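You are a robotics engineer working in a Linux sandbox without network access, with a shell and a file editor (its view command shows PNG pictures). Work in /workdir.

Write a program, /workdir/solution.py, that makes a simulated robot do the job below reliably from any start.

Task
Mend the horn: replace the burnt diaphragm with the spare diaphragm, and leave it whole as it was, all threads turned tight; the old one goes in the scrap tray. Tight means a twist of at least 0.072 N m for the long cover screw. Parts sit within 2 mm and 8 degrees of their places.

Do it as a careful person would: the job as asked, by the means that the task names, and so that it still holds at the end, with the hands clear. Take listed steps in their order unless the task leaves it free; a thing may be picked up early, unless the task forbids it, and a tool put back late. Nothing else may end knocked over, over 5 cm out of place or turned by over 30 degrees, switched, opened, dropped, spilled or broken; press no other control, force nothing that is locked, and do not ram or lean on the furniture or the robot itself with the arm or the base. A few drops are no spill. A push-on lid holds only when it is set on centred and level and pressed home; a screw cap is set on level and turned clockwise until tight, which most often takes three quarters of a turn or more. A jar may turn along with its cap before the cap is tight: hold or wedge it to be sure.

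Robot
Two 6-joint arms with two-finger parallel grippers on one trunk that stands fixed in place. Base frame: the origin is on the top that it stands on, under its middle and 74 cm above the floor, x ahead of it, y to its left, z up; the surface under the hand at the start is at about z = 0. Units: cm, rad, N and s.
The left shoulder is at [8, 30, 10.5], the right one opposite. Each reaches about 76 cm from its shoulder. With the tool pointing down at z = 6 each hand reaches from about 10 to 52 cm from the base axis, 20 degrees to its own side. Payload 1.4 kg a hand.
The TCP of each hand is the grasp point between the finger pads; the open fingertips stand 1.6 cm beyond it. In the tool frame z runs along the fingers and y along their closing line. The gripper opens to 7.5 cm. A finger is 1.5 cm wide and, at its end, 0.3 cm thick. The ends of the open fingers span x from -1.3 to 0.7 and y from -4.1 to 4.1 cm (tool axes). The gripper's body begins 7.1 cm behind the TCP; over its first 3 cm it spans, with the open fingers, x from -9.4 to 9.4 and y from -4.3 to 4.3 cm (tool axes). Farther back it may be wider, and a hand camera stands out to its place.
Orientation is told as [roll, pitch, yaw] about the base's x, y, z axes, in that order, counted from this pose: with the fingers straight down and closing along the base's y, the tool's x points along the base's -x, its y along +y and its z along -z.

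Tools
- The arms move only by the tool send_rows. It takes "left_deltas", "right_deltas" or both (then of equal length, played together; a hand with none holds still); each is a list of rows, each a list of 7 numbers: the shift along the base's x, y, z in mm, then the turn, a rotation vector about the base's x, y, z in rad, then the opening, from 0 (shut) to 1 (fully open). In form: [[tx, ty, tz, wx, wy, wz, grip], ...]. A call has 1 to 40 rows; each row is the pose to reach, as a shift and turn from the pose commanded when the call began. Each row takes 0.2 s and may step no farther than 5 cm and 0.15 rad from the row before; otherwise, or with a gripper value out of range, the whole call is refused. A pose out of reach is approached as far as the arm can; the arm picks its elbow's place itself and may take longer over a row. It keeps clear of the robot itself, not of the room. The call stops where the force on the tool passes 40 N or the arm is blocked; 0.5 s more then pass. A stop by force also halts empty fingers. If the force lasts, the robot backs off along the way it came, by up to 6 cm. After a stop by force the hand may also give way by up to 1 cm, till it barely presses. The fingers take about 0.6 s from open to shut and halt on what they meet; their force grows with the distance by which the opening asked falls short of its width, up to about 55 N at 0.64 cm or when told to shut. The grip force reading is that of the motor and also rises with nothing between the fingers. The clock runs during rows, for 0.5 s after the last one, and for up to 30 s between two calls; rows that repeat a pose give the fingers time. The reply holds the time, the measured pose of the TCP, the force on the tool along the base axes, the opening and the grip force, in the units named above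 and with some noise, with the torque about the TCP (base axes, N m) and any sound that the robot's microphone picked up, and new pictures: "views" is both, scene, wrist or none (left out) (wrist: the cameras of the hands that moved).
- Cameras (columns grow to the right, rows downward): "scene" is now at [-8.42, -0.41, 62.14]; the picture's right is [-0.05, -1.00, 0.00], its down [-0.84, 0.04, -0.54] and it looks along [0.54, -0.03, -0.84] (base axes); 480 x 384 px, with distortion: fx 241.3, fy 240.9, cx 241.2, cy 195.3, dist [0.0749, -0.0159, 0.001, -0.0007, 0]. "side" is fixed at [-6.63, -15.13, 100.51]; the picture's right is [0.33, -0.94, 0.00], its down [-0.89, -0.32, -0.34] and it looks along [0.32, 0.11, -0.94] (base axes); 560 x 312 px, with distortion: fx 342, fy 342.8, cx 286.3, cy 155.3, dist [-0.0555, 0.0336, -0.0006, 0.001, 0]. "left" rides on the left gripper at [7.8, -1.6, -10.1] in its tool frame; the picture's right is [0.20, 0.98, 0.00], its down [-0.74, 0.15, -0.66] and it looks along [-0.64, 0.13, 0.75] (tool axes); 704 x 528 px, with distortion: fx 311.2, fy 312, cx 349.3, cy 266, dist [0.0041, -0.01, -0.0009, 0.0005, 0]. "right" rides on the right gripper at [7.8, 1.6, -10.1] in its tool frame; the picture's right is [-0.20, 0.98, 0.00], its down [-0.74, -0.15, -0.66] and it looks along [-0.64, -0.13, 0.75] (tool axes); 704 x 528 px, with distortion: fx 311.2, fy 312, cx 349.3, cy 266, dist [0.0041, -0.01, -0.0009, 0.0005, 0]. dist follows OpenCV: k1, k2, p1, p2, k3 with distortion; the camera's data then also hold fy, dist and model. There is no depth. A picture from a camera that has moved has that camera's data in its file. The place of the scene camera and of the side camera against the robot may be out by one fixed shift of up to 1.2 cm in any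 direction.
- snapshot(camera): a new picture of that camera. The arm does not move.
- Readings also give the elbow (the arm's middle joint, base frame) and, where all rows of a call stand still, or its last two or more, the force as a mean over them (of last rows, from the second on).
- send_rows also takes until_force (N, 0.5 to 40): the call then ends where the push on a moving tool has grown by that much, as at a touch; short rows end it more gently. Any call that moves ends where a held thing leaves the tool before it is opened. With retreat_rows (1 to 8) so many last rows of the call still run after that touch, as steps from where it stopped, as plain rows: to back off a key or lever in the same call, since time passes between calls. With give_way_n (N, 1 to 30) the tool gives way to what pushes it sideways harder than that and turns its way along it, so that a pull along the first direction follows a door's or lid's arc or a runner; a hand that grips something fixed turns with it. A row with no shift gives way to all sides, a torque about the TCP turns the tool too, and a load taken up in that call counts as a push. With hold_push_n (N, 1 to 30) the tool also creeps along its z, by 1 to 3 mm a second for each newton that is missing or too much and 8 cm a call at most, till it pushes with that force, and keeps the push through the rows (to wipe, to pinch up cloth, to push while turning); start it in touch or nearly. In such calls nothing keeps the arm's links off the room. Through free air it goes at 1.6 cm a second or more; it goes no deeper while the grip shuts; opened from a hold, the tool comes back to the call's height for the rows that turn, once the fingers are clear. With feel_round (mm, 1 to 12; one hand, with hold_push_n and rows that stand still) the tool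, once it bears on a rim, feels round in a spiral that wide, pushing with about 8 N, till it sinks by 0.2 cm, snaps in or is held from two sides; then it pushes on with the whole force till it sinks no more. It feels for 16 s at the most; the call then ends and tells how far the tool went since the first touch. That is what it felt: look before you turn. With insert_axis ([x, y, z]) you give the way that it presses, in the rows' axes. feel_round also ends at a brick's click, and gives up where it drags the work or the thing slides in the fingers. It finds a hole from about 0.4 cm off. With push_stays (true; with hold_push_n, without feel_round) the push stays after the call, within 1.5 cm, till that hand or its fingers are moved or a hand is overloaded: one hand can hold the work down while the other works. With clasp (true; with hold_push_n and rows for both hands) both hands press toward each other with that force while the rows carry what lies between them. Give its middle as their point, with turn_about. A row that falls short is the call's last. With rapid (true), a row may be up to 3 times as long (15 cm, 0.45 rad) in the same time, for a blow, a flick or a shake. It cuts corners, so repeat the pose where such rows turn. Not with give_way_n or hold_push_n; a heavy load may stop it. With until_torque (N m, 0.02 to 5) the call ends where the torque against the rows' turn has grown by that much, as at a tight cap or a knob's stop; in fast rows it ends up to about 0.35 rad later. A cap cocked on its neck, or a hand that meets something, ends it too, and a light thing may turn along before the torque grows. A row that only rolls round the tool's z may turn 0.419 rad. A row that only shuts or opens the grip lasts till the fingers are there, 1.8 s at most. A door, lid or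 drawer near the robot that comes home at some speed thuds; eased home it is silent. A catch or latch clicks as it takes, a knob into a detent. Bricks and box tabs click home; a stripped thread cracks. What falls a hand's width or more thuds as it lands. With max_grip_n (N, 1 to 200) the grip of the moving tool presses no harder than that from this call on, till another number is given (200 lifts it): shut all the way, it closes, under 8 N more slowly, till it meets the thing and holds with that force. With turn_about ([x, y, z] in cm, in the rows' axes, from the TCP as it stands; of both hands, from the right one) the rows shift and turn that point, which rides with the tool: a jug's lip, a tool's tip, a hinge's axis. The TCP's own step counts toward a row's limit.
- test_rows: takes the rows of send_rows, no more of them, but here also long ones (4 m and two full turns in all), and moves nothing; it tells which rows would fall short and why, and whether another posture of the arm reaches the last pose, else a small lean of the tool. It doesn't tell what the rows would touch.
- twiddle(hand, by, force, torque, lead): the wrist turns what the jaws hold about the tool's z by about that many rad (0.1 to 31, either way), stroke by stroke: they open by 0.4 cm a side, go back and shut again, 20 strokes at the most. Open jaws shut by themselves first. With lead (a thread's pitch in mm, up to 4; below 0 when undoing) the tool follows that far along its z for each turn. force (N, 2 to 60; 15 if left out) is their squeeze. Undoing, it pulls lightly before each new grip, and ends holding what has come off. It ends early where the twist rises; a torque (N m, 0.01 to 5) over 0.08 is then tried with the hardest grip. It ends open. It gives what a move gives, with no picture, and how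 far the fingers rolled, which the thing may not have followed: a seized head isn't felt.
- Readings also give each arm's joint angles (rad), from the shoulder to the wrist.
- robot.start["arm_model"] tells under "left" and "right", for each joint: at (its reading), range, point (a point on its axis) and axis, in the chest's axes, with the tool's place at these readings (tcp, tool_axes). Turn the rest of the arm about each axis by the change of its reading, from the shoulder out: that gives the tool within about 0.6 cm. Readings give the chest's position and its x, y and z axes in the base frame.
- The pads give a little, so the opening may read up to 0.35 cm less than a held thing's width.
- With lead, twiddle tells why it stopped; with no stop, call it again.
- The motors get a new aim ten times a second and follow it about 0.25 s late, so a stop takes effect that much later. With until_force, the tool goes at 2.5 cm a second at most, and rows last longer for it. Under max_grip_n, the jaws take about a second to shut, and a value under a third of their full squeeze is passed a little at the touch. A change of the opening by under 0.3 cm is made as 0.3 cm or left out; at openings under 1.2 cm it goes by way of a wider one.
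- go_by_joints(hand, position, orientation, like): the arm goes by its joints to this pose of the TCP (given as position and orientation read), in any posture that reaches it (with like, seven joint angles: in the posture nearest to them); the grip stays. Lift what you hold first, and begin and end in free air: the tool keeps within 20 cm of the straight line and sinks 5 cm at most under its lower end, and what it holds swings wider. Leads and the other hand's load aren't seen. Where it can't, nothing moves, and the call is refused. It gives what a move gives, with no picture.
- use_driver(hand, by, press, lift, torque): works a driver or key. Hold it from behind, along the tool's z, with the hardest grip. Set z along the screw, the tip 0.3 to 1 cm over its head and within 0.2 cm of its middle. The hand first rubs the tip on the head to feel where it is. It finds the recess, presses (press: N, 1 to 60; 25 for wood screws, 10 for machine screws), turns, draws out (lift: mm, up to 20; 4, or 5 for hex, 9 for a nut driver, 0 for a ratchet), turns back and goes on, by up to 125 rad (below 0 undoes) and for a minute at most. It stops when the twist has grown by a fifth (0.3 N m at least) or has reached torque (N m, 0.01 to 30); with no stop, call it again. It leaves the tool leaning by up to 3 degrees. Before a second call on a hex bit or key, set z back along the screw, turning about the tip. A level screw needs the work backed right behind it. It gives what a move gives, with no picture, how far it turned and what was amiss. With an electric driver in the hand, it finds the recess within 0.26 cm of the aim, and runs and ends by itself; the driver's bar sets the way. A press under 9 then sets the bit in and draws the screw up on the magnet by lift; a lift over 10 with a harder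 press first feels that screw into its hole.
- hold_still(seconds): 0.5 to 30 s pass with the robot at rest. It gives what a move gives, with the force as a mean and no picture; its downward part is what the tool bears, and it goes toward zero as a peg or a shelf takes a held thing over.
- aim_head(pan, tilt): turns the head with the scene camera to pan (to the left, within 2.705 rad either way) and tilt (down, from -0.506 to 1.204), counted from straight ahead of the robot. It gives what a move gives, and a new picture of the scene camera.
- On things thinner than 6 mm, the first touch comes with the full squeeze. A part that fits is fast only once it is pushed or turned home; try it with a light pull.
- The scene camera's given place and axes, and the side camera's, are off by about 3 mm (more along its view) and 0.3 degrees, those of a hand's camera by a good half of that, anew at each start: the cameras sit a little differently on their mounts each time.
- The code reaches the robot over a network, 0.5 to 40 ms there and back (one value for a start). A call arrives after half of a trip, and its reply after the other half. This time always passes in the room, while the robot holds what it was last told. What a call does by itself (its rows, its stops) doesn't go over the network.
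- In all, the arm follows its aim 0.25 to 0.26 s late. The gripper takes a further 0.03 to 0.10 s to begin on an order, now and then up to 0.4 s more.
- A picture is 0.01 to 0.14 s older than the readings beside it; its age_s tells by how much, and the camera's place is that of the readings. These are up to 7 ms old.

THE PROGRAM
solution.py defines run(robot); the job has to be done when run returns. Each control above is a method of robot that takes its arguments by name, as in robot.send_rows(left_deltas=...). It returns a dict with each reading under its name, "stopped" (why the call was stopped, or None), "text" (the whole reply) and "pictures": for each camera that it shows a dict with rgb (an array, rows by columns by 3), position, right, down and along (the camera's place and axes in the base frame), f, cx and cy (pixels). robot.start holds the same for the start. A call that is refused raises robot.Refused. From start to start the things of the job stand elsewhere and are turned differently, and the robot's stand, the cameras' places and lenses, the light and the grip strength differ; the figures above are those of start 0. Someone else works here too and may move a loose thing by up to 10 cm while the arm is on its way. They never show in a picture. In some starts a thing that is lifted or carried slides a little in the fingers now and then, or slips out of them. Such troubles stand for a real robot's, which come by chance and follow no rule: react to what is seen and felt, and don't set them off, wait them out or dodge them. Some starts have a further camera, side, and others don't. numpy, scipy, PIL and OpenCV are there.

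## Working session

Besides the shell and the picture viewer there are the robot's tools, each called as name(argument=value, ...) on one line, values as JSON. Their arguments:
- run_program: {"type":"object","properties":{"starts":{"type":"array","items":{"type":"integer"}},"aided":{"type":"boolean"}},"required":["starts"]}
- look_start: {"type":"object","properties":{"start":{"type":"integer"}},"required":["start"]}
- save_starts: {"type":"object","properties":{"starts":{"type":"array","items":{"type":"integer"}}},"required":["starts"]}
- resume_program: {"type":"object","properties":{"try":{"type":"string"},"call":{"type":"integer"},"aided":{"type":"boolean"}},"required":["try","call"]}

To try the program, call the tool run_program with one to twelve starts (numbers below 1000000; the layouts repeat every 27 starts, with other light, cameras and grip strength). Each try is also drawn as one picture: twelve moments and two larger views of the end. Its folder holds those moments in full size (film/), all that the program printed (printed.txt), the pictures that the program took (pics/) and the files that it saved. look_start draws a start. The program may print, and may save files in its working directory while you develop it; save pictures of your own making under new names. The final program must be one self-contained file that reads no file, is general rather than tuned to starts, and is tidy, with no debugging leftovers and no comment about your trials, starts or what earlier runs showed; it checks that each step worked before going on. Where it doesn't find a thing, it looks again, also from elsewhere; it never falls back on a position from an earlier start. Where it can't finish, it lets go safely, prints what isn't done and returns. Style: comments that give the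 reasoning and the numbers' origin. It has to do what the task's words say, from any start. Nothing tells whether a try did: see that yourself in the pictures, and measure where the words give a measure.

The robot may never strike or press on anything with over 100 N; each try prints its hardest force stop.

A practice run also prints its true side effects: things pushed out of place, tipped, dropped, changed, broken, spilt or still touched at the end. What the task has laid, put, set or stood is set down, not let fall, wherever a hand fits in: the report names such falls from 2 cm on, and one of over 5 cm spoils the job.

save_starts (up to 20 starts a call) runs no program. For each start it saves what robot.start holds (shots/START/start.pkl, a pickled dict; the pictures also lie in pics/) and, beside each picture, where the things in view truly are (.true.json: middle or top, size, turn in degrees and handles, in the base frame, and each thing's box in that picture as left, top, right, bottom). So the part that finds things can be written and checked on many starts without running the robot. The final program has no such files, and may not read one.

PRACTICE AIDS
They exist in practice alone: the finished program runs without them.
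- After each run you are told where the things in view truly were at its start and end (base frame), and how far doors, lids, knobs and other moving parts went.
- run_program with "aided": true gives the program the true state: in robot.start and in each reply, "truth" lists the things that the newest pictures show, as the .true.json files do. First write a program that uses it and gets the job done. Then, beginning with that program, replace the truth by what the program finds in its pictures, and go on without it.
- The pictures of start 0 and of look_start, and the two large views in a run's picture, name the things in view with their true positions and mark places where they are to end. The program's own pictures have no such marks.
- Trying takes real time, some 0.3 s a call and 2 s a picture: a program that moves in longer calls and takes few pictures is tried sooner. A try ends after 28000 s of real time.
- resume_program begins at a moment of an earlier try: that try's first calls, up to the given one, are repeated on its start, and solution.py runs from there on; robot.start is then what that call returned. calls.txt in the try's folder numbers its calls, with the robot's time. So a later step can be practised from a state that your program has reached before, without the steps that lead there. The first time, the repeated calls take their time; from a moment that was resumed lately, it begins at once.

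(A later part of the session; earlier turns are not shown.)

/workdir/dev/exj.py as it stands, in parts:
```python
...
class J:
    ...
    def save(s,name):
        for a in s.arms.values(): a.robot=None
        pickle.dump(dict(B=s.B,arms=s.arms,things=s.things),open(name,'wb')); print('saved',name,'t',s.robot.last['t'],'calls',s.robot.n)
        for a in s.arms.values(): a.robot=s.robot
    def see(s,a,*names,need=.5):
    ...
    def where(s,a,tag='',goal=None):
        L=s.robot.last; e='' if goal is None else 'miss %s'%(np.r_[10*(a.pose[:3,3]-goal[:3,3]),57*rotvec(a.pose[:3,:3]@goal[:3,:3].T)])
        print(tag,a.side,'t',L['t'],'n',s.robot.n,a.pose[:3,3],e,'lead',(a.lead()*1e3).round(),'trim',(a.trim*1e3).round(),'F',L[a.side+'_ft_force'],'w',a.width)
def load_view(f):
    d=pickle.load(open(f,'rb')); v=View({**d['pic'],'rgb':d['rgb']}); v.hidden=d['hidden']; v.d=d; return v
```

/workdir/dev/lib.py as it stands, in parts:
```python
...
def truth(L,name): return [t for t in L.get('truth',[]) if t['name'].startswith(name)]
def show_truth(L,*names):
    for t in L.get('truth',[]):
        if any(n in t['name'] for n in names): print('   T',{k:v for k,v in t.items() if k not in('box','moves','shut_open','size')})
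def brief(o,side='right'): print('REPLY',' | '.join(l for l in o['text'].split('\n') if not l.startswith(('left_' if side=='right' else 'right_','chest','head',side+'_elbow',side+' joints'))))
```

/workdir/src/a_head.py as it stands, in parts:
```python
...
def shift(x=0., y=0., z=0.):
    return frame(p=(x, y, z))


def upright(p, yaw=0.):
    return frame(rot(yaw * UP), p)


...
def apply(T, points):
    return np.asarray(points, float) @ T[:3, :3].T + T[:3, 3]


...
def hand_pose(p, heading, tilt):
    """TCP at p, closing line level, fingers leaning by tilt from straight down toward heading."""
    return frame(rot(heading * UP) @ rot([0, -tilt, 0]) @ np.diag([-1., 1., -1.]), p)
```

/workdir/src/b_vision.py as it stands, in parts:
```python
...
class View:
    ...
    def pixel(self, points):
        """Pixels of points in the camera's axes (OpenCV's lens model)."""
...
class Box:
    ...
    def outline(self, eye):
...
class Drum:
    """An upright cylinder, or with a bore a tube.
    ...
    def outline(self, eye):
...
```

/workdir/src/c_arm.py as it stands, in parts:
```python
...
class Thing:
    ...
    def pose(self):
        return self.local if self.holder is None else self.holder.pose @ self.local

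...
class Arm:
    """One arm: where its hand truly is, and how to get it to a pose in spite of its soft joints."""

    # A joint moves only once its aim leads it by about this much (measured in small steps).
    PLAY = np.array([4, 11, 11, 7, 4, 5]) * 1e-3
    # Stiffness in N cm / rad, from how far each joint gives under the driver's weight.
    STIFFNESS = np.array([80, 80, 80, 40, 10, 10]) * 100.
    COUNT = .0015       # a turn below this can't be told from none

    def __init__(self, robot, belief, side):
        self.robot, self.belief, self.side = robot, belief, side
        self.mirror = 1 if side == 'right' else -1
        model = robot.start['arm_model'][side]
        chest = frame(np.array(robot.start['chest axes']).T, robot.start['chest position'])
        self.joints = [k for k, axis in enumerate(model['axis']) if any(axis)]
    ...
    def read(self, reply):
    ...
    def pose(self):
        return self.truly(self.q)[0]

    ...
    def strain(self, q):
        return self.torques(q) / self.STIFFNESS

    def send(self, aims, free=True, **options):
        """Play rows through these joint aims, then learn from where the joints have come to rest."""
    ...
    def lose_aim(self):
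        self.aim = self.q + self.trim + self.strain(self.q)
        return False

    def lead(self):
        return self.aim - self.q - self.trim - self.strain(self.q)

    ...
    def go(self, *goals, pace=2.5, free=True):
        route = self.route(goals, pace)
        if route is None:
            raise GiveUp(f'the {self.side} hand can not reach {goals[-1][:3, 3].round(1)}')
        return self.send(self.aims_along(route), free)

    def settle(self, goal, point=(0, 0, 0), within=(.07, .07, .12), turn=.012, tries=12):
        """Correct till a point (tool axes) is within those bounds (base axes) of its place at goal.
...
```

View /workdir/start0/pics/000_scene.png

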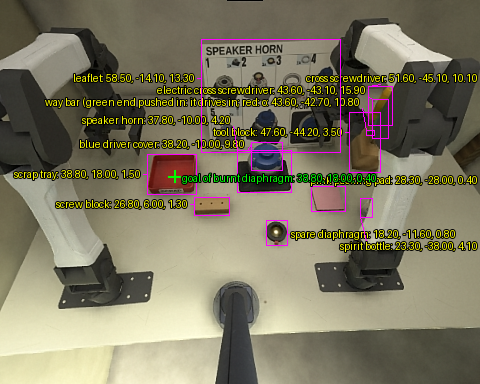

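View /workdir/v/a.png

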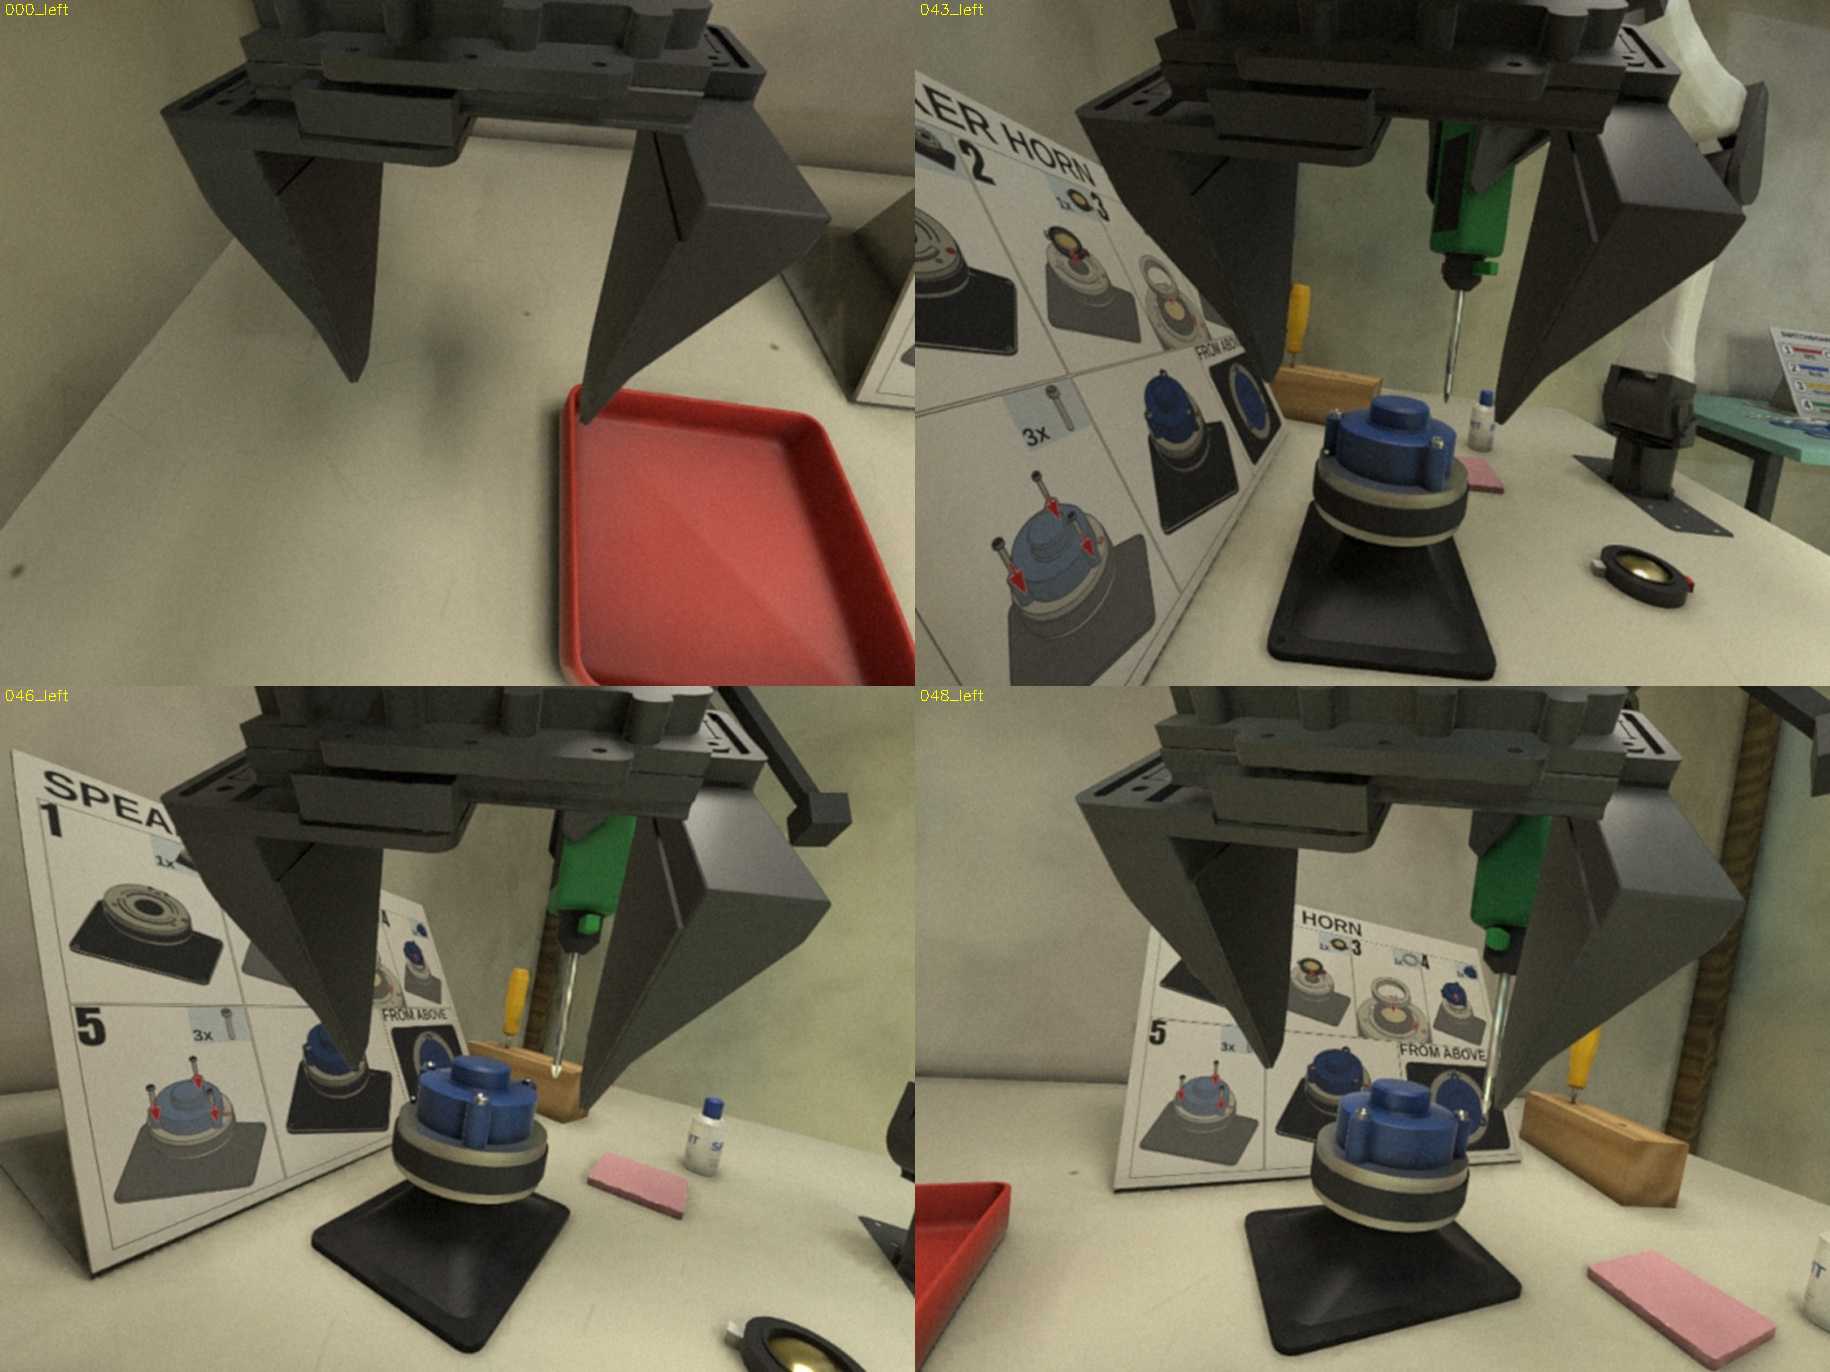

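```bash
cd /workdir && cat > dev/t10.py <<'EOF'
from exj import *
ims=[]
for k in (9,10,11):
    v=load_view('/workdir/runs/011_start0/view%02d.pkl'%k); P=v.d['poses']
    sc=6
    c=v.pixel(apply(P['driver'],[[0,0,5.]]))[0].astype(int)
    x0,y0=c[0]-70,c[1]-110
    im=cv2.resize(np.clip(v.rgb[y0:y0+220,x0:x0+140,::-1]*1.3,0,255).astype(np.uint8),None,fx=sc,fy=sc,interpolation=cv2.INTER_CUBIC)
    for sol,T in ((DRIVER+[Drum('chrome',.3,(0,8.6),edges='s')],P['driver']),(COVER+[Drum('chrome',.42,(2.5,2.82),at,edges='tb',step=.15) for at in BOLTS],P['cover'])):
        pts=np.vstack([s.outline(inv(T)[:3,3]) for s in sol])[:,:3]
        for p in v.pixel(apply(T,pts)): cv2.circle(im,tuple(np.round((p-[x0,y0]+.5)*sc-.5).astype(int)),1,(0,255,255),-1)
    p=v.pixel(P['driver'][:3,3]); cv2.circle(im,tuple(np.round((p-[x0,y0]+.5)*sc-.5).astype(int)),2,(0,0,255),-1)
    ims.append(im[::-1,::-1])
cv2.imwrite('/workdir/v/a.png',cv2.resize(np.hstack(ims),None,fx=.78,fy=.78,interpolation=cv2.INTER_AREA))
EOF
cd dev && python3 t10.py
```

```text
(no output)
```

View /workdir/v/a.png

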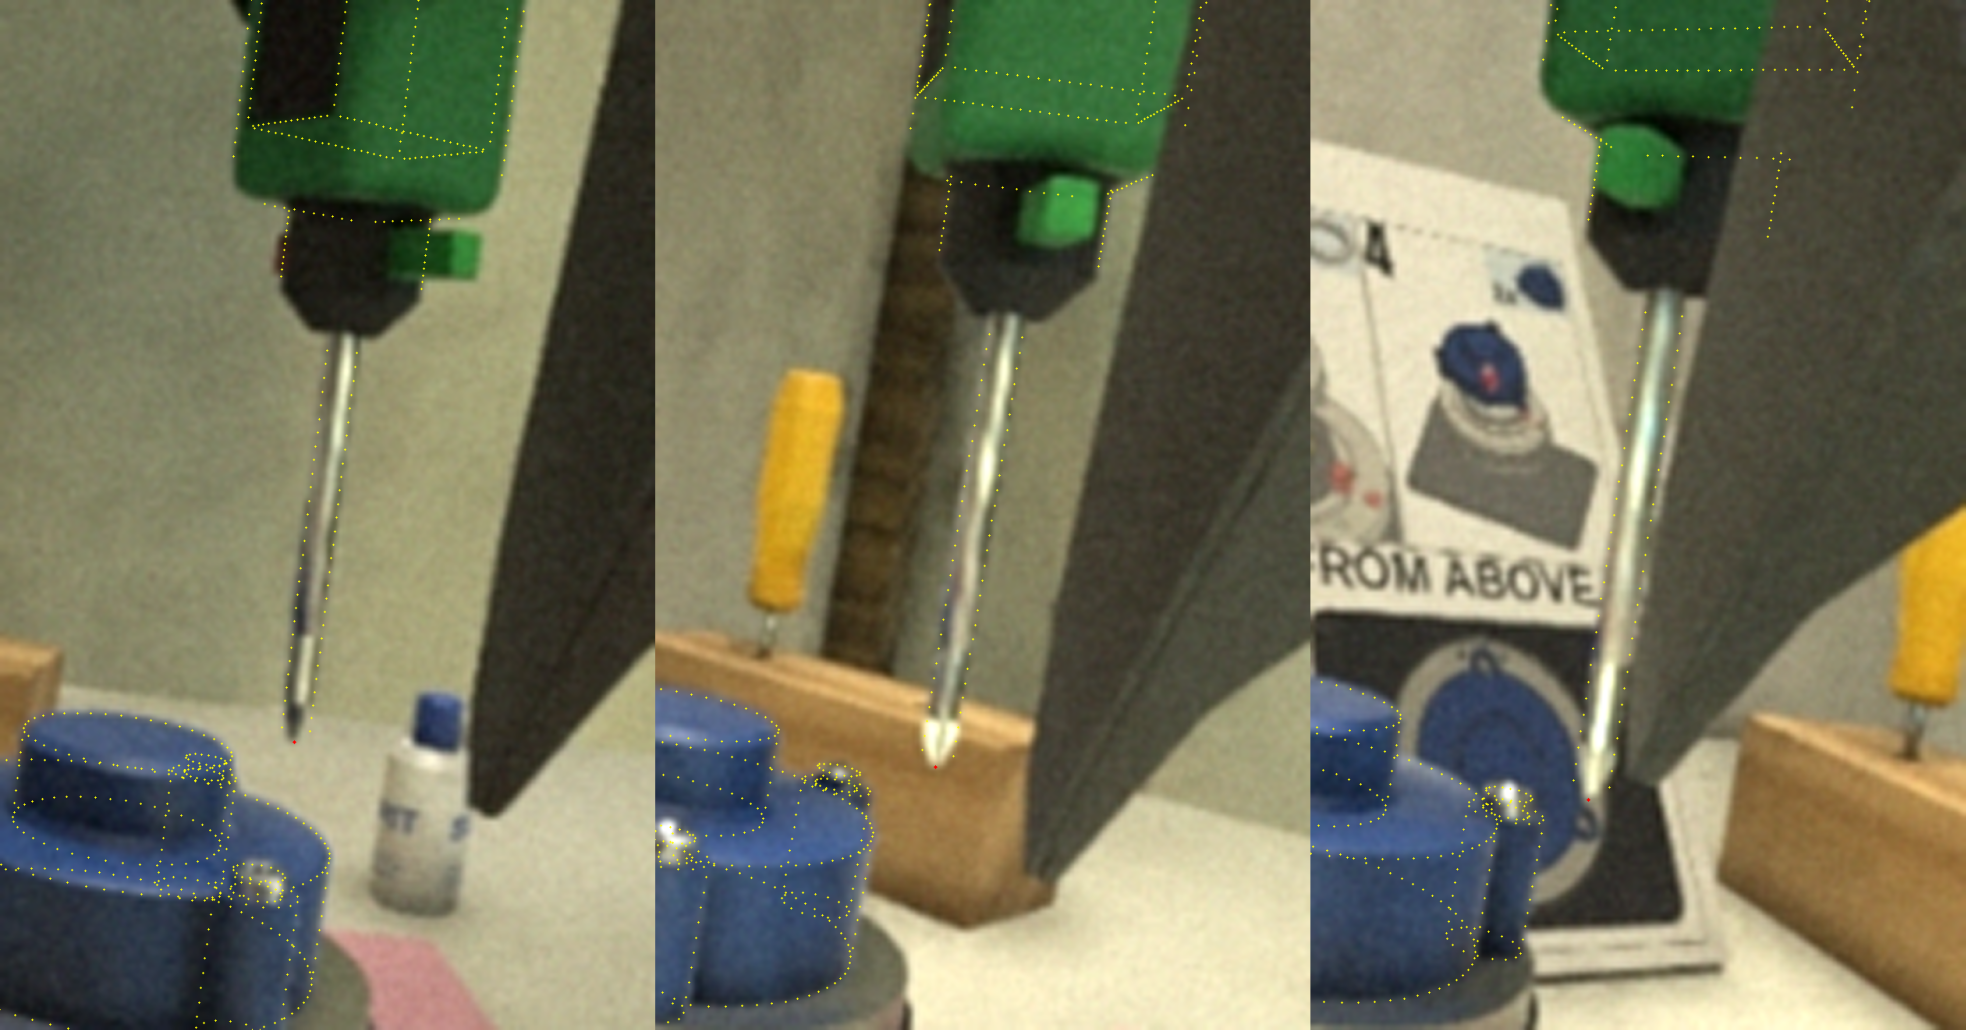

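```bash
cd /workdir && sed -i 's/np.array(\[80, 80, 80, 40, 10, 10\])/np.array([80, 80, 80, 10, 10, 10])/' src/c_arm.py && cat > solution.py <<'EOF'
import sys; sys.path.insert(0,'/workdir/dev')
from exj import *
def run(robot):
    j=J(robot,'/workdir/runs/011_start0/s1.pkl'); R,L=j.arms['right'],j.arms['left']; T=j.things
    horn,cover,drv=T['horn'],T['cover'],T['driver']; t45=np.radians(45); H=horn.pose[:3,3]
    R.forces['weight']=(R.forces['weight'][0],UP*3.1); R.trim=R.aim-R.q-R.strain(R.q); print('trim',R.trim*1e3)
    def tip(): 
        t=truth(j.robot.last,'electric cross screwdriver shaft')
        print('TIP',drv.pose[:3,3],drv.pose[:3,2]*57,'truth',t and (t[0]['pivot'],np.array(t[0]['axis'])*57),'horn',horn.pose[:3,3])
    def above(k,z,heading): return upright(apply(horn.pose,[*BOLTS[k],z]),heading)@inv(drv.local)
    R.go(above(2,11.8,.45),pace=1); j.where(R)
    for az,r in ((-.5,15),(-1.5,14)):
        L.go(hand_pose(apply(horn.pose,[*BOLTS[2],0])+[-(r+2)*np.cos(az),-(r+2)*np.sin(az),17],az,t45)); j.see(L,'horn','cover','driver'); tip()
    print(R.settle(above(2,11.2,.45),drv.local[:3,3])); j.see(L,'horn','cover','driver'); tip()
    print(R.settle(above(2,11.2,.45),drv.local[:3,3])); j.see(L,'horn','cover','driver'); tip(); show_truth(j.robot.last,'screw','horn','cover')
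    j.where(R); j.save('s2.pkl')
    o=j.robot.use_driver(hand='right',by=-60,press=10,lift=0); brief(o); R.read(o); R.lose_aim(); j.where(R); tip()
    j.see(L,'horn','cover','driver'); tip(); show_truth(j.robot.last,'screw','horn','cover')
    j.save('s3.pkl')
EOF
```

```text
(no output)
```

resume_program(try="runs/011_start0", call=39, aided=true)

```text
start 0: the program ran to its end; ended at 92 s after 14 calls; force stops 0; side effects: hn drivers power is still touched; picture: runs/012_start0/film.png
truly, at the start (base frame, cm): spare diaphragm middle [18.2, -11.6, 0.8], turned 173.0 degrees; blue driver cover middle [38.2, -10.0, 9.8], turned -90.0 degrees; scrap top [38.8, 18.0, 0.4], turned -90.0 degrees; way bar (green end pushed in: it drives in; red: o middle [43.6, -42.7, 10.8], slid to -0.5 (shut -0.5, open 0.5); electric cross screwdriver middle [43.6, -43.1, 15.9], turned -13.0 degrees; electric cross screwdriver shaft middle [43.5, -43.2, 5.5], turned to 0.1 degrees (shut 0.0, open 360.0); scrap tray middle [38.8, 18.0, 1.5], turned -90.0 degrees; pink packing pad middle [28.3, -28.0, 0.4], turned -90.0 degrees; tool block middle [47.6, -44.2, 3.5], turned -13.0 degrees; cross screwdriver middle [51.6, -45.1, 10.1], turned -13.0 degrees; spirit bottle middle [23.3, -38.0, 4.1], turned -91.0 degrees; speaker horn middle [37.8, -10.0, 4.2], turned -90.0 degrees; leaflet middle [58.5, -14.1, 13.3], turned -89.0 degrees; screw block middle [26.8, 6.0, 1.3], turned -90.0 degrees
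truly, at the end (base frame, cm): spare diaphragm middle [18.2, -11.6, 0.8], turned 173.0 degrees; blue driver cover middle [38.4, -9.8, 9.8], turned -90.0 degrees; long cover screw middle [42.1, -9.8, 9.0], turned -90.0 degrees; long cover screw middle [35.9, -6.3, 9.0], turned -90.0 degrees; long cover screw middle [35.9, -13.4, 9.0], turned -90.0 degrees; scrap top [38.8, 18.0, 0.4], turned -90.0 degrees; electric cross screwdriver middle [35.1, -14.5, 16.3], turned 27.0 degrees; way bar (green end pushed in: it drives in; red: o middle [33.9, -14.9, 11.3], slid to -0.5 (shut -0.5, open 0.5); electric cross screwdriver shaft middle [33.2, -16.2, 6.2], turned to 0.1 degrees (shut 0.0, open 360.0); speaker horn middle [38.0, -9.8, 4.2], turned -90.0 degrees; screw block middle [26.8, 6.0, 1.3], turned -90.0 degrees; scrap tray middle [38.8, 18.0, 1.5], turned -90.0 degrees; leaflet middle [58.5, -14.1, 13.3], turned -89.0 degrees; pink packing pad middle [28.3, -28.0, 0.4], turned -90.0 degrees; spirit bottle middle [23.3, -38.0, 4.1], turned -91.0 degrees; tool block middle [47.5, -44.2, 3.5], turned -13.0 degrees
truly, parts that move: way bar (green end pushed in: it drives in; red: o slides from -5 (shut) to 5 (open) mm: -5 at the start, -5 to -5 on the way, -5 at the end; electric cross screwdriver shaft turns from 0 (shut) to 360 (open) degrees: 0.1 at the start, 0.1 to 0.1 on the way, 0.1 at the end
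me': 'speaker horn', 'centre': [37.8, -10.0, 4.2], 'yaw': -90.0, 'tilt': 0, 'foot_top_z': [0.0, 8.3]}
   T {'name': 'cross screwdriver', 'centre': [51.5, -45.1, 10.1], 'yaw': -13.0, 'tilt': 1, 'foot_top_z': [0.6, 19.6]}
 right t 68.1 n 12 [ 36.54 -13.24  27.88]  lead [ -1. -11.  11.  -5.  -4.   4.] trim [-3.  1. -1.  2. -5. -3.] F [0.6, 1.0, -2.0] w 4.16
saved s2.pkl t 68.1 calls 12
STOPPED use_driver the bit has left its recess
REPLY t: 92.5 | right_position: [36.08, -13.12, 17.72] | right_orientation: [-0.044, -0.655, 0.487] | right_ft_force: [-0.2, -0.2, -2.4] | right_ft_torque: [0.03, -0.06, 0.0] | right_gripper_width: 4.16 | right_finger_force: 54.7 | right_joint angles: [0.543, -0.138, 0.0, 1.836, 0.791, 1.649, 0.044] | turned: 0.0 | stopped: the bit has left its recess
 right t 92.5 n 13 [ 35.78 -13.84  16.99]  lead [ 0.  0.  0.  0. -0. -0.] trim [-3.  1. -1.  2. -5. -3.] F [-0.2, -0.2, -2.4] w 4.16
TIP [ 32.71 -16.52   0.91] [ 7.86  7.87 55.9 ] truth ([32.3, -17.1, 1.4], array([10.26,  9.69, 55.29])) horn [37.75 -9.99 -0.  ]
 see 4 left horn share 0.91 n 193 step [ 1.14  0.68 -0.49 -0.31  0.13 -0.01] sd [0.23 0.28 0.24 0.15 0.13 0.15]
 see 4 left cover share 0.25 n 27 step [ 0.11  0.03 -0.02  0.   -0.   -0.01] sd [0.23 0.3  0.24 0.19 0.17 0.27]
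 see 4 left driver share 0.28 n 18 step [ 0.21 -0.09  0.3   0.01 -0.02 -0.03] sd [1.26 0.81 1.31 0.25 0.3  0.29]
TIP [ 32.69 -16.52   0.92] [ 7.89  7.88 55.9 ] truth ([32.3, -17.1, 1.4], array([10.26,  9.69, 55.29])) horn [37.75 -9.99 -0.  ]
   T {'name': 'blue driver cover', 'centre': [38.4, -9.8, 9.8], 'yaw': -90.0, 'tilt': 0, 'foot_top_z': [7.8, 11.8]}
   T {'name': 'long cover screw', 'centre': [42.1, -9.8, 9.0], 'yaw': -90.0, 'tilt': 0, 'foot_top_z': [7.3, 10.7]}
   T {'name': 'long cover screw', 'centre': [35.9, -6.3, 9.0], 'yaw': -90.0, 'tilt': 0, 'foot_top_z': [7.3, 10.7]}
   T {'name': 'long cover screw', 'centre': [35.9, -13.4, 9.0], 'yaw': -90.0, 'tilt': 0, 'foot_top_z': [7.3, 10.7]}
   T {'name': 'electric cross screwdriver', 'centre': [35.1, -14.5, 16.3], 'yaw': 27.0, 'tilt': 14, 'foot_top_z': [9.1, 23.4]}
   T {'name': 'electric cross screwdriver shaft', 'centre': [33.2, -16.2, 6.2], 'axis': [0.18, 0.17, 0.97], 'pivot': [32.3, -17.1, 1.4], 'now': 0.1}
   T {'name': 'speaker horn', 'centre': [38.0, -9.8, 4.2], 'yaw': -90.0, 'tilt': 0, 'foot_top_z': [0.0, 8.3]}
   T {'name': 'screw block', 'centre': [26.8, 6.0, 1.3], 'yaw': -90.0, 'tilt': 0, 'foot_top_z': [0.0, 2.6]}
saved s3.pkl t 92.5 calls 14
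```

```bash
cd /workdir && cut -c1-260 runs/012_start0/printed.txt | head -40; ls runs/012_start0/film; cat runs/012_start0/calls.txt | tail -15
```

```text
trim [-5.46 -5.1   7.31 -3.05 -3.93 -2.95]
 right t 60.2 n 1 [ 36.52 -13.16  28.28]  lead [ -4.  11. -11.  -7.   4.   5.] trim [-3. -3.  2.  2. -0. -4.] F [0.8, -0.2, -2.6] w 4.16
 see 0 left horn share 0.99 n 202 step [-1.58 -1.63  0.84  0.02  0.15 -0.27] sd [1.13 1.36 1.33 0.26 0.22 0.27]
 see 0 left cover share 0.43 n 50 step [-0.03 -0.17 -0.09  0.01 -0.    0.01] sd [0.46 0.37 0.37 0.21 0.21 0.34]
 see 0 left driver share 0.89 n 63 step [-0.27 -0.64 -0.09  0.    0.08 -0.03] sd [0.9  0.9  0.81 0.26 0.31 0.34]
TIP [ 35.7  -13.53  11.71] [ 0.12 -0.11 57.  ] truth ([35.7, -13.6, 11.7], array([ 0.,  0., 57.])) horn [37.75 -9.99 -0.  ]
 see 1 left horn share 0.99 n 211 step [ 1.92  1.81 -0.74  0.06  0.02  0.3 ] sd [2.54 2.11 1.26 0.29 0.35 0.44]
 see 1 left cover share 0.71 n 81 step [ 0.26  0.05  0.22 -0.09 -0.01 -0.  ] sd [0.34 0.41 0.38 0.22 0.21 0.33]
 see 1 left driver share 0.90 n 54 step [-0.42  0.11 -0.15  0.01 -0.04 -0.04] sd [0.74 0.78 0.51 0.25 0.29 0.32]
TIP [ 35.68 -13.53  11.71] [ 0.17 -0.09 57.  ] truth ([35.7, -13.6, 11.7], array([ 0.,  0., 57.])) horn [37.75 -9.99 -0.  ]
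True
 see 2 left horn share 0.98 n 209 step [-0.12  0.28 -0.48 -0.12  0.04  0.1 ] sd [0.27 0.35 0.29 0.16 0.14 0.17]
 see 2 left cover share 0.71 n 81 step [ 0.17  0.04 -0.24 -0.01 -0.02  0.02] sd [0.26 0.34 0.27 0.2  0.18 0.3 ]
 see 2 left driver share 0.95 n 59 step [-0.07 -0.15 -0.06  0.03  0.05 -0.02] sd [0.57 0.73 0.48 0.24 0.25 0.3 ]
TIP [ 35.73 -13.53  11.3 ] [-0.   -0.31 57.  ] truth ([35.8, -13.6, 11.3], array([ 0.,  0., 57.])) horn [37.75 -9.99 -0.  ]
True
 see 3 left horn share 0.98 n 208 step [-0.1   0.14 -0.27 -0.08  0.01  0.05] sd [0.24 0.3  0.26 0.15 0.13 0.15]
 see 3 left cover share 0.68 n 77 step [ 0.15  0.01 -0.11 -0.02 -0.01 -0.  ] sd [0.24 0.32 0.25 0.19 0.17 0.28]
 see 3 left driver share 0.98 n 61 step [-0.08 -0.09  0.    0.02  0.03 -0.01] sd [0.46 0.7  0.34 0.24 0.22 0.29]
TIP [ 35.73 -13.54  11.31] [ 0.02 -0.31 57.  ] truth ([35.8, -13.6, 11.3], array([ 0.,  0., 57.])) horn [37.75 -9.99 -0.  ]
   T {'name': 'blue driver cover', 'centre': [38.2, -10.0, 9.8], 'yaw': -90.0, 'tilt': 0, 'foot_top_z': [7.8, 11.8]}
   T {'name': 'long cover screw', 'centre': [41.9, -10.0, 9.0], 'yaw': -90.0, 'tilt': 0, 'foot_top_z': [7.3, 10.7]}
   T {'name': 'long cover screw', 'centre': [35.8, -6.4, 9.0], 'yaw': -90.0, 'tilt': 0, 'foot_top_z': [7.3, 10.7]}
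   T {'name': 'long cover screw', 'centre': [35.8, -13.6, 9.0], 'yaw': -90.0, 'tilt': 0, 'foot_top_z': [7.3, 10.7]}
   T {'name': 'electric cross screwdriver', 'centre': [35.8, -13.6, 26.6], 'yaw': 26.0, 'tilt': 0, 'foot_top_z': [19.9, 33.3]}
   T {'name': 'electric cross screwdriver shaft', 'centre': [35.8, -13.6, 16.2], 'axis': [0.0, 0.0, 1.0], 'pivot': [35.8, -13.6, 11.3], 'now': 0.1}
   T {'name': 'screw block', 'centre': [26.8, 6.0, 1.3], 'yaw': -90.0, 'tilt': 0, 'foot_top_z': [0.0, 2.6]}
   T {'name': 'speaker horn', 'centre': [37.8, -10.0, 4.2], 'yaw': -90.0, 'tilt': 0, 'foot_top_z': [0.0, 8.3]}
   T {'name': 'cross screwdriver', 'centre': [51.5, -45.1, 10.1], 'yaw': -13.0, 'tilt': 1, 'foot_top_z': [0.6, 19.6]}
 right t 68.1 n 12 [ 36.54 -13.24  27.88]  lead [ -1. -11.  11.  -5.  -4.   4.] trim [-3.  1. -1.  2. -5. -3.] F [0.6, 1.0, -2.0] w 4.16
saved s2.pkl t 68.1 calls 12
STOPPED use_driver the bit has left its recess
REPLY t: 92.5 | right_position: [36.08, -13.12, 17.72] | right_orientation: [-0.044, -0.655, 0.487] | right_ft_force: [-0.2, -0.2, -2.4] | right_ft_torque: [0.03, -0.06, 0.0] | right_gripper_width: 4.16 | right_finger_force: 54.7 | right_joint angles: [0.543, 
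 right t 92.5 n 13 [ 35.78 -13.84  16.99]  lead [ 0.  0.  0.  0. -0. -0.] trim [-3.  1. -1.  2. -5. -3.] F [-0.2, -0.2, -2.4] w 4.16
TIP [ 32.71 -16.52   0.91] [ 7.86  7.87 55.9 ] truth ([32.3, -17.1, 1.4], array([10.26,  9.69, 55.29])) horn [37.75 -9.99 -0.  ]
 see 4 left horn share 0.91 n 193 step [ 1.14  0.68 -0.49 -0.31  0.13 -0.01] sd [0.23 0.28 0.24 0.15 0.13 0.15]
 see 4 left cover share 0.25 n 27 step [ 0.11  0.03 -0.02  0.   -0.   -0.01] sd [0.23 0.3  0.24 0.19 0.17 0.27]
 see 4 left driver share 0.28 n 18 step [ 0.21 -0.09  0.3   0.01 -0.02 -0.03] sd [1.26 0.81 1.31 0.25 0.3  0.29]
TIP [ 32.69 -16.52   0.92] [ 7.89  7.88 55.9 ] truth ([32.3, -17.1, 1.4], array([10.26,  9.69, 55.29])) horn [37.75 -9.99 -0.  ]
   T {'name': 'blue driver cover', 'centre': [38.4, -9.8, 9.8], 'yaw': -90.0, 'tilt': 0, 'foot_top_z': [7.8, 11.8]}
00_0s.png
01_8s.png
02_16s.png
03_21s.png
04_27s.png
05_32s.png
06_43s.png
07_51s.png
08_57s.png
09_64s.png
10_92s.png
11_92s.png
39 59.3 s snapshot
40 60.2 s send_rows
41 61.5 s send_rows
42 61.5 s snapshot
43 64.2 s send_rows
44 64.2 s snapshot
45 65.1 s send_rows
46 65.9 s send_rows
47 66.6 s send_rows
48 67.3 s send_rows
49 68.1 s send_rows
50 68.1 s snapshot
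51 68.3 s snapshot
52 92.5 s use_driver
53 92.5 s snapshot
```

View /workdir/runs/012_start0/film.png

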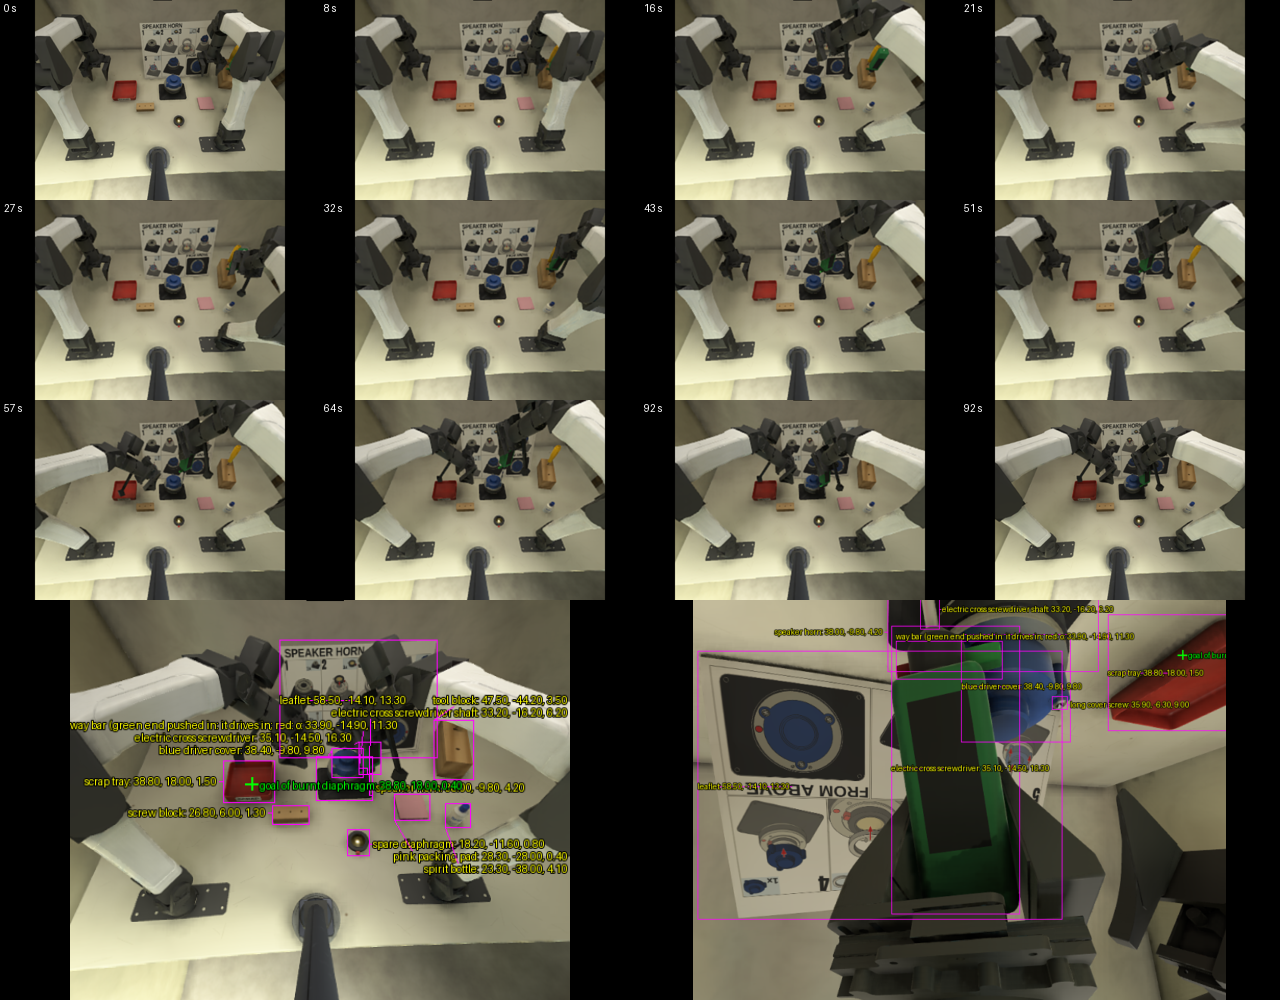

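```bash
cd /workdir && cat > solution.py <<'EOF'
import sys; sys.path.insert(0,'/workdir/dev')
from exj import *
def run(robot):
    j=J(robot,'/workdir/runs/012_start0/s2.pkl'); R,L=j.arms['right'],j.arms['left']; T=j.things
    horn,cover,drv=T['horn'],T['cover'],T['driver']; t45=np.radians(45); H=horn.pose[:3,3]
    def tip(tag=''): 
        o=R.reply; j.robot.snapshot(camera='left'); S=j.robot.last
        t=truth(S,'electric cross screwdriver shaft'); s=[x for x in truth(S,'long cover') if x['centre'][1]<-12]
        print(tag,'t',o['t'],'TIP',drv.pose[:3,3],drv.pose[:2,2]*57,'true',t and (t[0]['pivot'],t[0]['axis'][:2],t[0]['now']),'screw',s and (s[0]['centre'],s[0]['yaw']),'lead',(R.lead()*1e3).round(),'F',o['right_ft_force'],[l for l in o['text'].split('\n') if 'sound' in l or 'hear' in l])
    def above(k,z,heading): return upright(apply(horn.pose,[*BOLTS[k],z]),heading)@inv(drv.local)
    for z in (11.,10.8,10.6,10.4):
        R.go(above(2,z,.45),pace=.3,free=z>10.7); tip(z)
    q0=R.q.copy(); 
    for F in (2,4,6,8,10,12,14,14,14):
        R.forces['press']=(drv.local[:3,3],-UP*F)
        R.send([R.q+R.trim+R.strain(R.q)]*3,free=False); tip(F)
        if drv.pose[2,3]<9.8: break
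    j.save('s3.pkl')
EOF
```

```text
(no output)
```

resume_program(try="runs/012_start0", call=51, aided=true)

```text
start 0: the program ran to its end; ended at 82 s after 26 calls; force stops 0; side effects: hn drivers power is still touched; picture: runs/013_start0/film.png
truly, at the start (base frame, cm): spare diaphragm middle [18.2, -11.6, 0.8], turned 173.0 degrees; blue driver cover middle [38.2, -10.0, 9.8], turned -90.0 degrees; scrap top [38.8, 18.0, 0.4], turned -90.0 degrees; way bar (green end pushed in: it drives in; red: o middle [43.6, -42.7, 10.8], slid to -0.5 (shut -0.5, open 0.5); electric cross screwdriver middle [43.6, -43.1, 15.9], turned -13.0 degrees; electric cross screwdriver shaft middle [43.5, -43.2, 5.5], turned to 0.1 degrees (shut 0.0, open 360.0); scrap tray middle [38.8, 18.0, 1.5], turned -90.0 degrees; pink packing pad middle [28.3, -28.0, 0.4], turned -90.0 degrees; tool block middle [47.6, -44.2, 3.5], turned -13.0 degrees; cross screwdriver middle [51.6, -45.1, 10.1], turned -13.0 degrees; spirit bottle middle [23.3, -38.0, 4.1], turned -91.0 degrees; speaker horn middle [37.8, -10.0, 4.2], turned -90.0 degrees; leaflet middle [58.5, -14.1, 13.3], turned -89.0 degrees; screw block middle [26.8, 6.0, 1.3], turned -90.0 degrees
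truly, at the end (base frame, cm): spare diaphragm middle [18.2, -11.6, 0.8], turned 173.0 degrees; blue driver cover middle [38.2, -10.0, 9.8], turned -90.0 degrees; long cover screw middle [41.9, -10.0, 9.0], turned -90.0 degrees; long cover screw middle [35.8, -6.4, 9.0], turned -90.0 degrees; long cover screw middle [35.7, -13.5, 9.4], turned -133.0 degrees; scrap top [38.8, 18.0, 0.4], turned -90.0 degrees; electric cross screwdriver middle [35.5, -13.7, 26.1], turned 26.0 degrees; way bar (green end pushed in: it drives in; red: o middle [35.4, -13.2, 21.0], slid to -0.5 (shut -0.5, open 0.5); electric cross screwdriver shaft middle [35.7, -13.6, 15.7], turned to 3627.0 degrees (shut 0.0, open 360.0); screw block middle [26.8, 6.0, 1.3], turned -90.0 degrees; speaker horn middle [37.8, -10.0, 4.2], turned -90.0 degrees; scrap tray middle [38.8, 18.0, 1.5], turned -90.0 degrees; leaflet middle [58.5, -14.1, 13.3], turned -89.0 degrees; pink packing pad middle [28.3, -28.0, 0.4], turned -90.0 degrees; spirit bottle middle [23.3, -38.0, 4.1], turned -91.0 degrees; cross screwdriver middle [51.5, -45.1, 10.1], turned -13.0 degrees
truly, parts that move: way bar (green end pushed in: it drives in; red: o slides from -5 (shut) to 5 (open) mm: -5 at the start, -5 to -5 on the way, -5 at the end; electric cross screwdriver shaft turns from 0 (shut) to 360 (open) degrees: 0.1 at the start, 0.1 to 3627 on the way, 3627 at the end
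11.0 t 69.2 TIP [ 35.65 -13.53  11.09] [0.11 0.03] true ([35.8, -13.7, 11.1], [0.0, 0.0], 0.1) screw ([35.8, -13.6, 9.0], -90.0) lead [  4. -11.  11.  -7.   4.  -5.] F [0.8, 0.5, -0.6] []
10.8 t 70.0 TIP [ 35.6  -13.5   10.64] [0.44 0.04] true ([35.8, -13.7, 10.6], [0.0, 0.0], 0.1) screw ([35.8, -13.6, 9.0], -90.0) lead [  3. -11.  11.  -7.   4.   5.] F [2.8, 0.9, -0.5] []
10.6 t 70.8 TIP [ 35.64 -13.53  10.61] [-0.05 -0.1 ] true ([35.8, -13.6, 10.6], [0.0, 0.0], 0.1) screw ([35.8, -13.6, 9.0], -90.0) lead [ 5. -7.  7. -5.  8. -3.] F [1.6, 1.9, 1.5] []
10.4 t 71.5 TIP [ 35.62 -13.39  10.46] [ 0.09 -0.28] true ([35.8, -13.6, 10.5], [0.0, 0.0], 0.1) screw ([35.8, -13.6, 9.0], -90.0) lead [ 4. 12. 12. -8.  8.  2.] F [0.4, 1.2, 3.8] []
2 t 72.7 TIP [ 35.64 -13.49  10.44] [ 0.19 -0.31] true ([35.8, -13.6, 10.5], [0.0, 0.0], 0.1) screw ([35.8, -13.6, 9.0], -90.0) lead [ 4.  1. -1. -2.  2.  0.] F [0.4, 1.8, 1.5] []
4 t 73.8 TIP [ 35.67 -13.46  10.4 ] [ 0.19 -0.31] true ([35.8, -13.6, 10.5], [0.0, 0.0], 0.1) screw ([35.8, -13.6, 9.0], -90.0) lead [-0.  0. -3.  2.  0. -0.] F [1.3, 1.6, 3.2] []
6 t 75.0 TIP [ 35.66 -13.43  10.38] [ 0.3  -0.36] true ([35.8, -13.6, 10.5], [0.0, 0.0], 0.1) screw ([35.8, -13.6, 9.0], -90.0) lead [ 1. -0. -0. -1.  3.  1.] F [0.2, 1.0, 2.6] []
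8 t 76.2 TIP [ 35.62 -13.41  10.29] [ 0.33 -0.39] true ([35.8, -13.6, 10.4], [0.0, 0.0], 81.4) screw ([35.8, -13.6, 9.0], -78.0) lead [-0.  3. -7.  3.  1. -0.] F [1.3, 1.6, 4.7] []
10 t 77.3 TIP [ 35.63 -13.33  10.32] [ 0.16 -0.53] true ([35.8, -13.6, 10.5], [-0.01, 0.0], 441.3) screw ([35.8, -13.6, 9.1], -78.0) lead [-1.  5. -6.  3.  0. -0.] F [-1.4, 0.4, 7.8] []
12 t 78.5 TIP [ 35.57 -13.26  10.46] [-0.02 -0.66] true ([35.8, -13.5, 10.6], [-0.01, -0.01], 1122.2) screw ([35.8, -13.6, 9.2], -117.0) lead [-2.  6. -2. -2.  1.  0.] F [0.2, 0.5, 10.6] []
14 t 79.6 TIP [ 35.46 -13.28  10.54] [-0.01 -0.7 ] true ([35.7, -13.5, 10.8], [-0.02, -0.01], 1973.8) screw ([35.7, -13.5, 9.4], 14.0) lead [-0.  4. -0. -4.  1.  0.] F [0.7, 0.3, 10.5] []
14 t 80.8 TIP [ 35.44 -13.26  10.54] [ 0.   -0.72] true ([35.7, -13.5, 10.8], [-0.02, -0.01], 2800.2) screw ([35.7, -13.5, 9.4], 120.0) lead [-0.  0. -0. -0.  1.  0.] F [-0.2, 0.3, 11.2] []
14 t 82.0 TIP [ 35.44 -13.26  10.54] [-0.   -0.71] true ([35.7, -13.5, 10.8], [-0.02, -0.01], 3627.0) screw ([35.7, -13.5, 9.4], -133.0) lead [0. 0. 0. 0. 1. 1.] F [0.5, 0.5, 11.5] []
saved s3.pkl t 82.0 calls 26
```

```bash
cd /workdir && cat > solution.py <<'EOF'
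import sys; sys.path.insert(0,'/workdir/dev')
from exj import *
def run(robot):
    j=J(robot,'/workdir/runs/013_start0/s3.pkl'); R,L=j.arms['right'],j.arms['left']; T=j.things
    horn,cover,drv=T['horn'],T['cover'],T['driver']; t45=np.radians(45); H=horn.pose[:3,3]
    def tip(tag=''): 
        o=R.reply; j.robot.snapshot(camera='left'); S=j.robot.last
        t=truth(S,'electric cross screwdriver shaft'); s=[x for x in truth(S,'long cover') if x['centre'][1]<-12]
        print(tag,'t',o['t'],'TIP',drv.pose[:3,3],drv.pose[:2,2]*57,'true',t and (t[0]['pivot'],t[0]['axis'][:2],t[0]['now']),'screw',s and (s[0]['centre'],s[0]['yaw'],s[0]['tilt']),'lead',(R.lead()*1e3).round(),'F',o['right_ft_force'],[l for l in o['text'].split('\n') if 'sound' in l or 'hear' in l])
    def above(k,z,heading): return upright(apply(horn.pose,[*BOLTS[k],z]),heading)@inv(drv.local)
    print(R.reply['text'])
    aims=[]
    for F in (10,6,3,0):
        R.forces['press']=(drv.local[:3,3],-UP*F); aims.append(R.q+R.trim+R.strain(R.q))
    R.send(aims,free=False); tip(0)
    for z in (10.9,11.3,11.7):
        R.go(above(2,z,.45),pace=.3,free=False); tip(z)
    for d in (.3,.6,1.,1.5):
        R.go(shift(-.5*d,-.866*d,0)@above(2,11.7,.45),pace=.3,free=False); tip(d)
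    show_truth(j.robot.last,'screw','horn','cover')
    j.save('s4.pkl')
EOF
tail -2 runs/013_start0/calls.txt
```

```text
76 82.0 s send_rows
77 82.0 s snapshot
```

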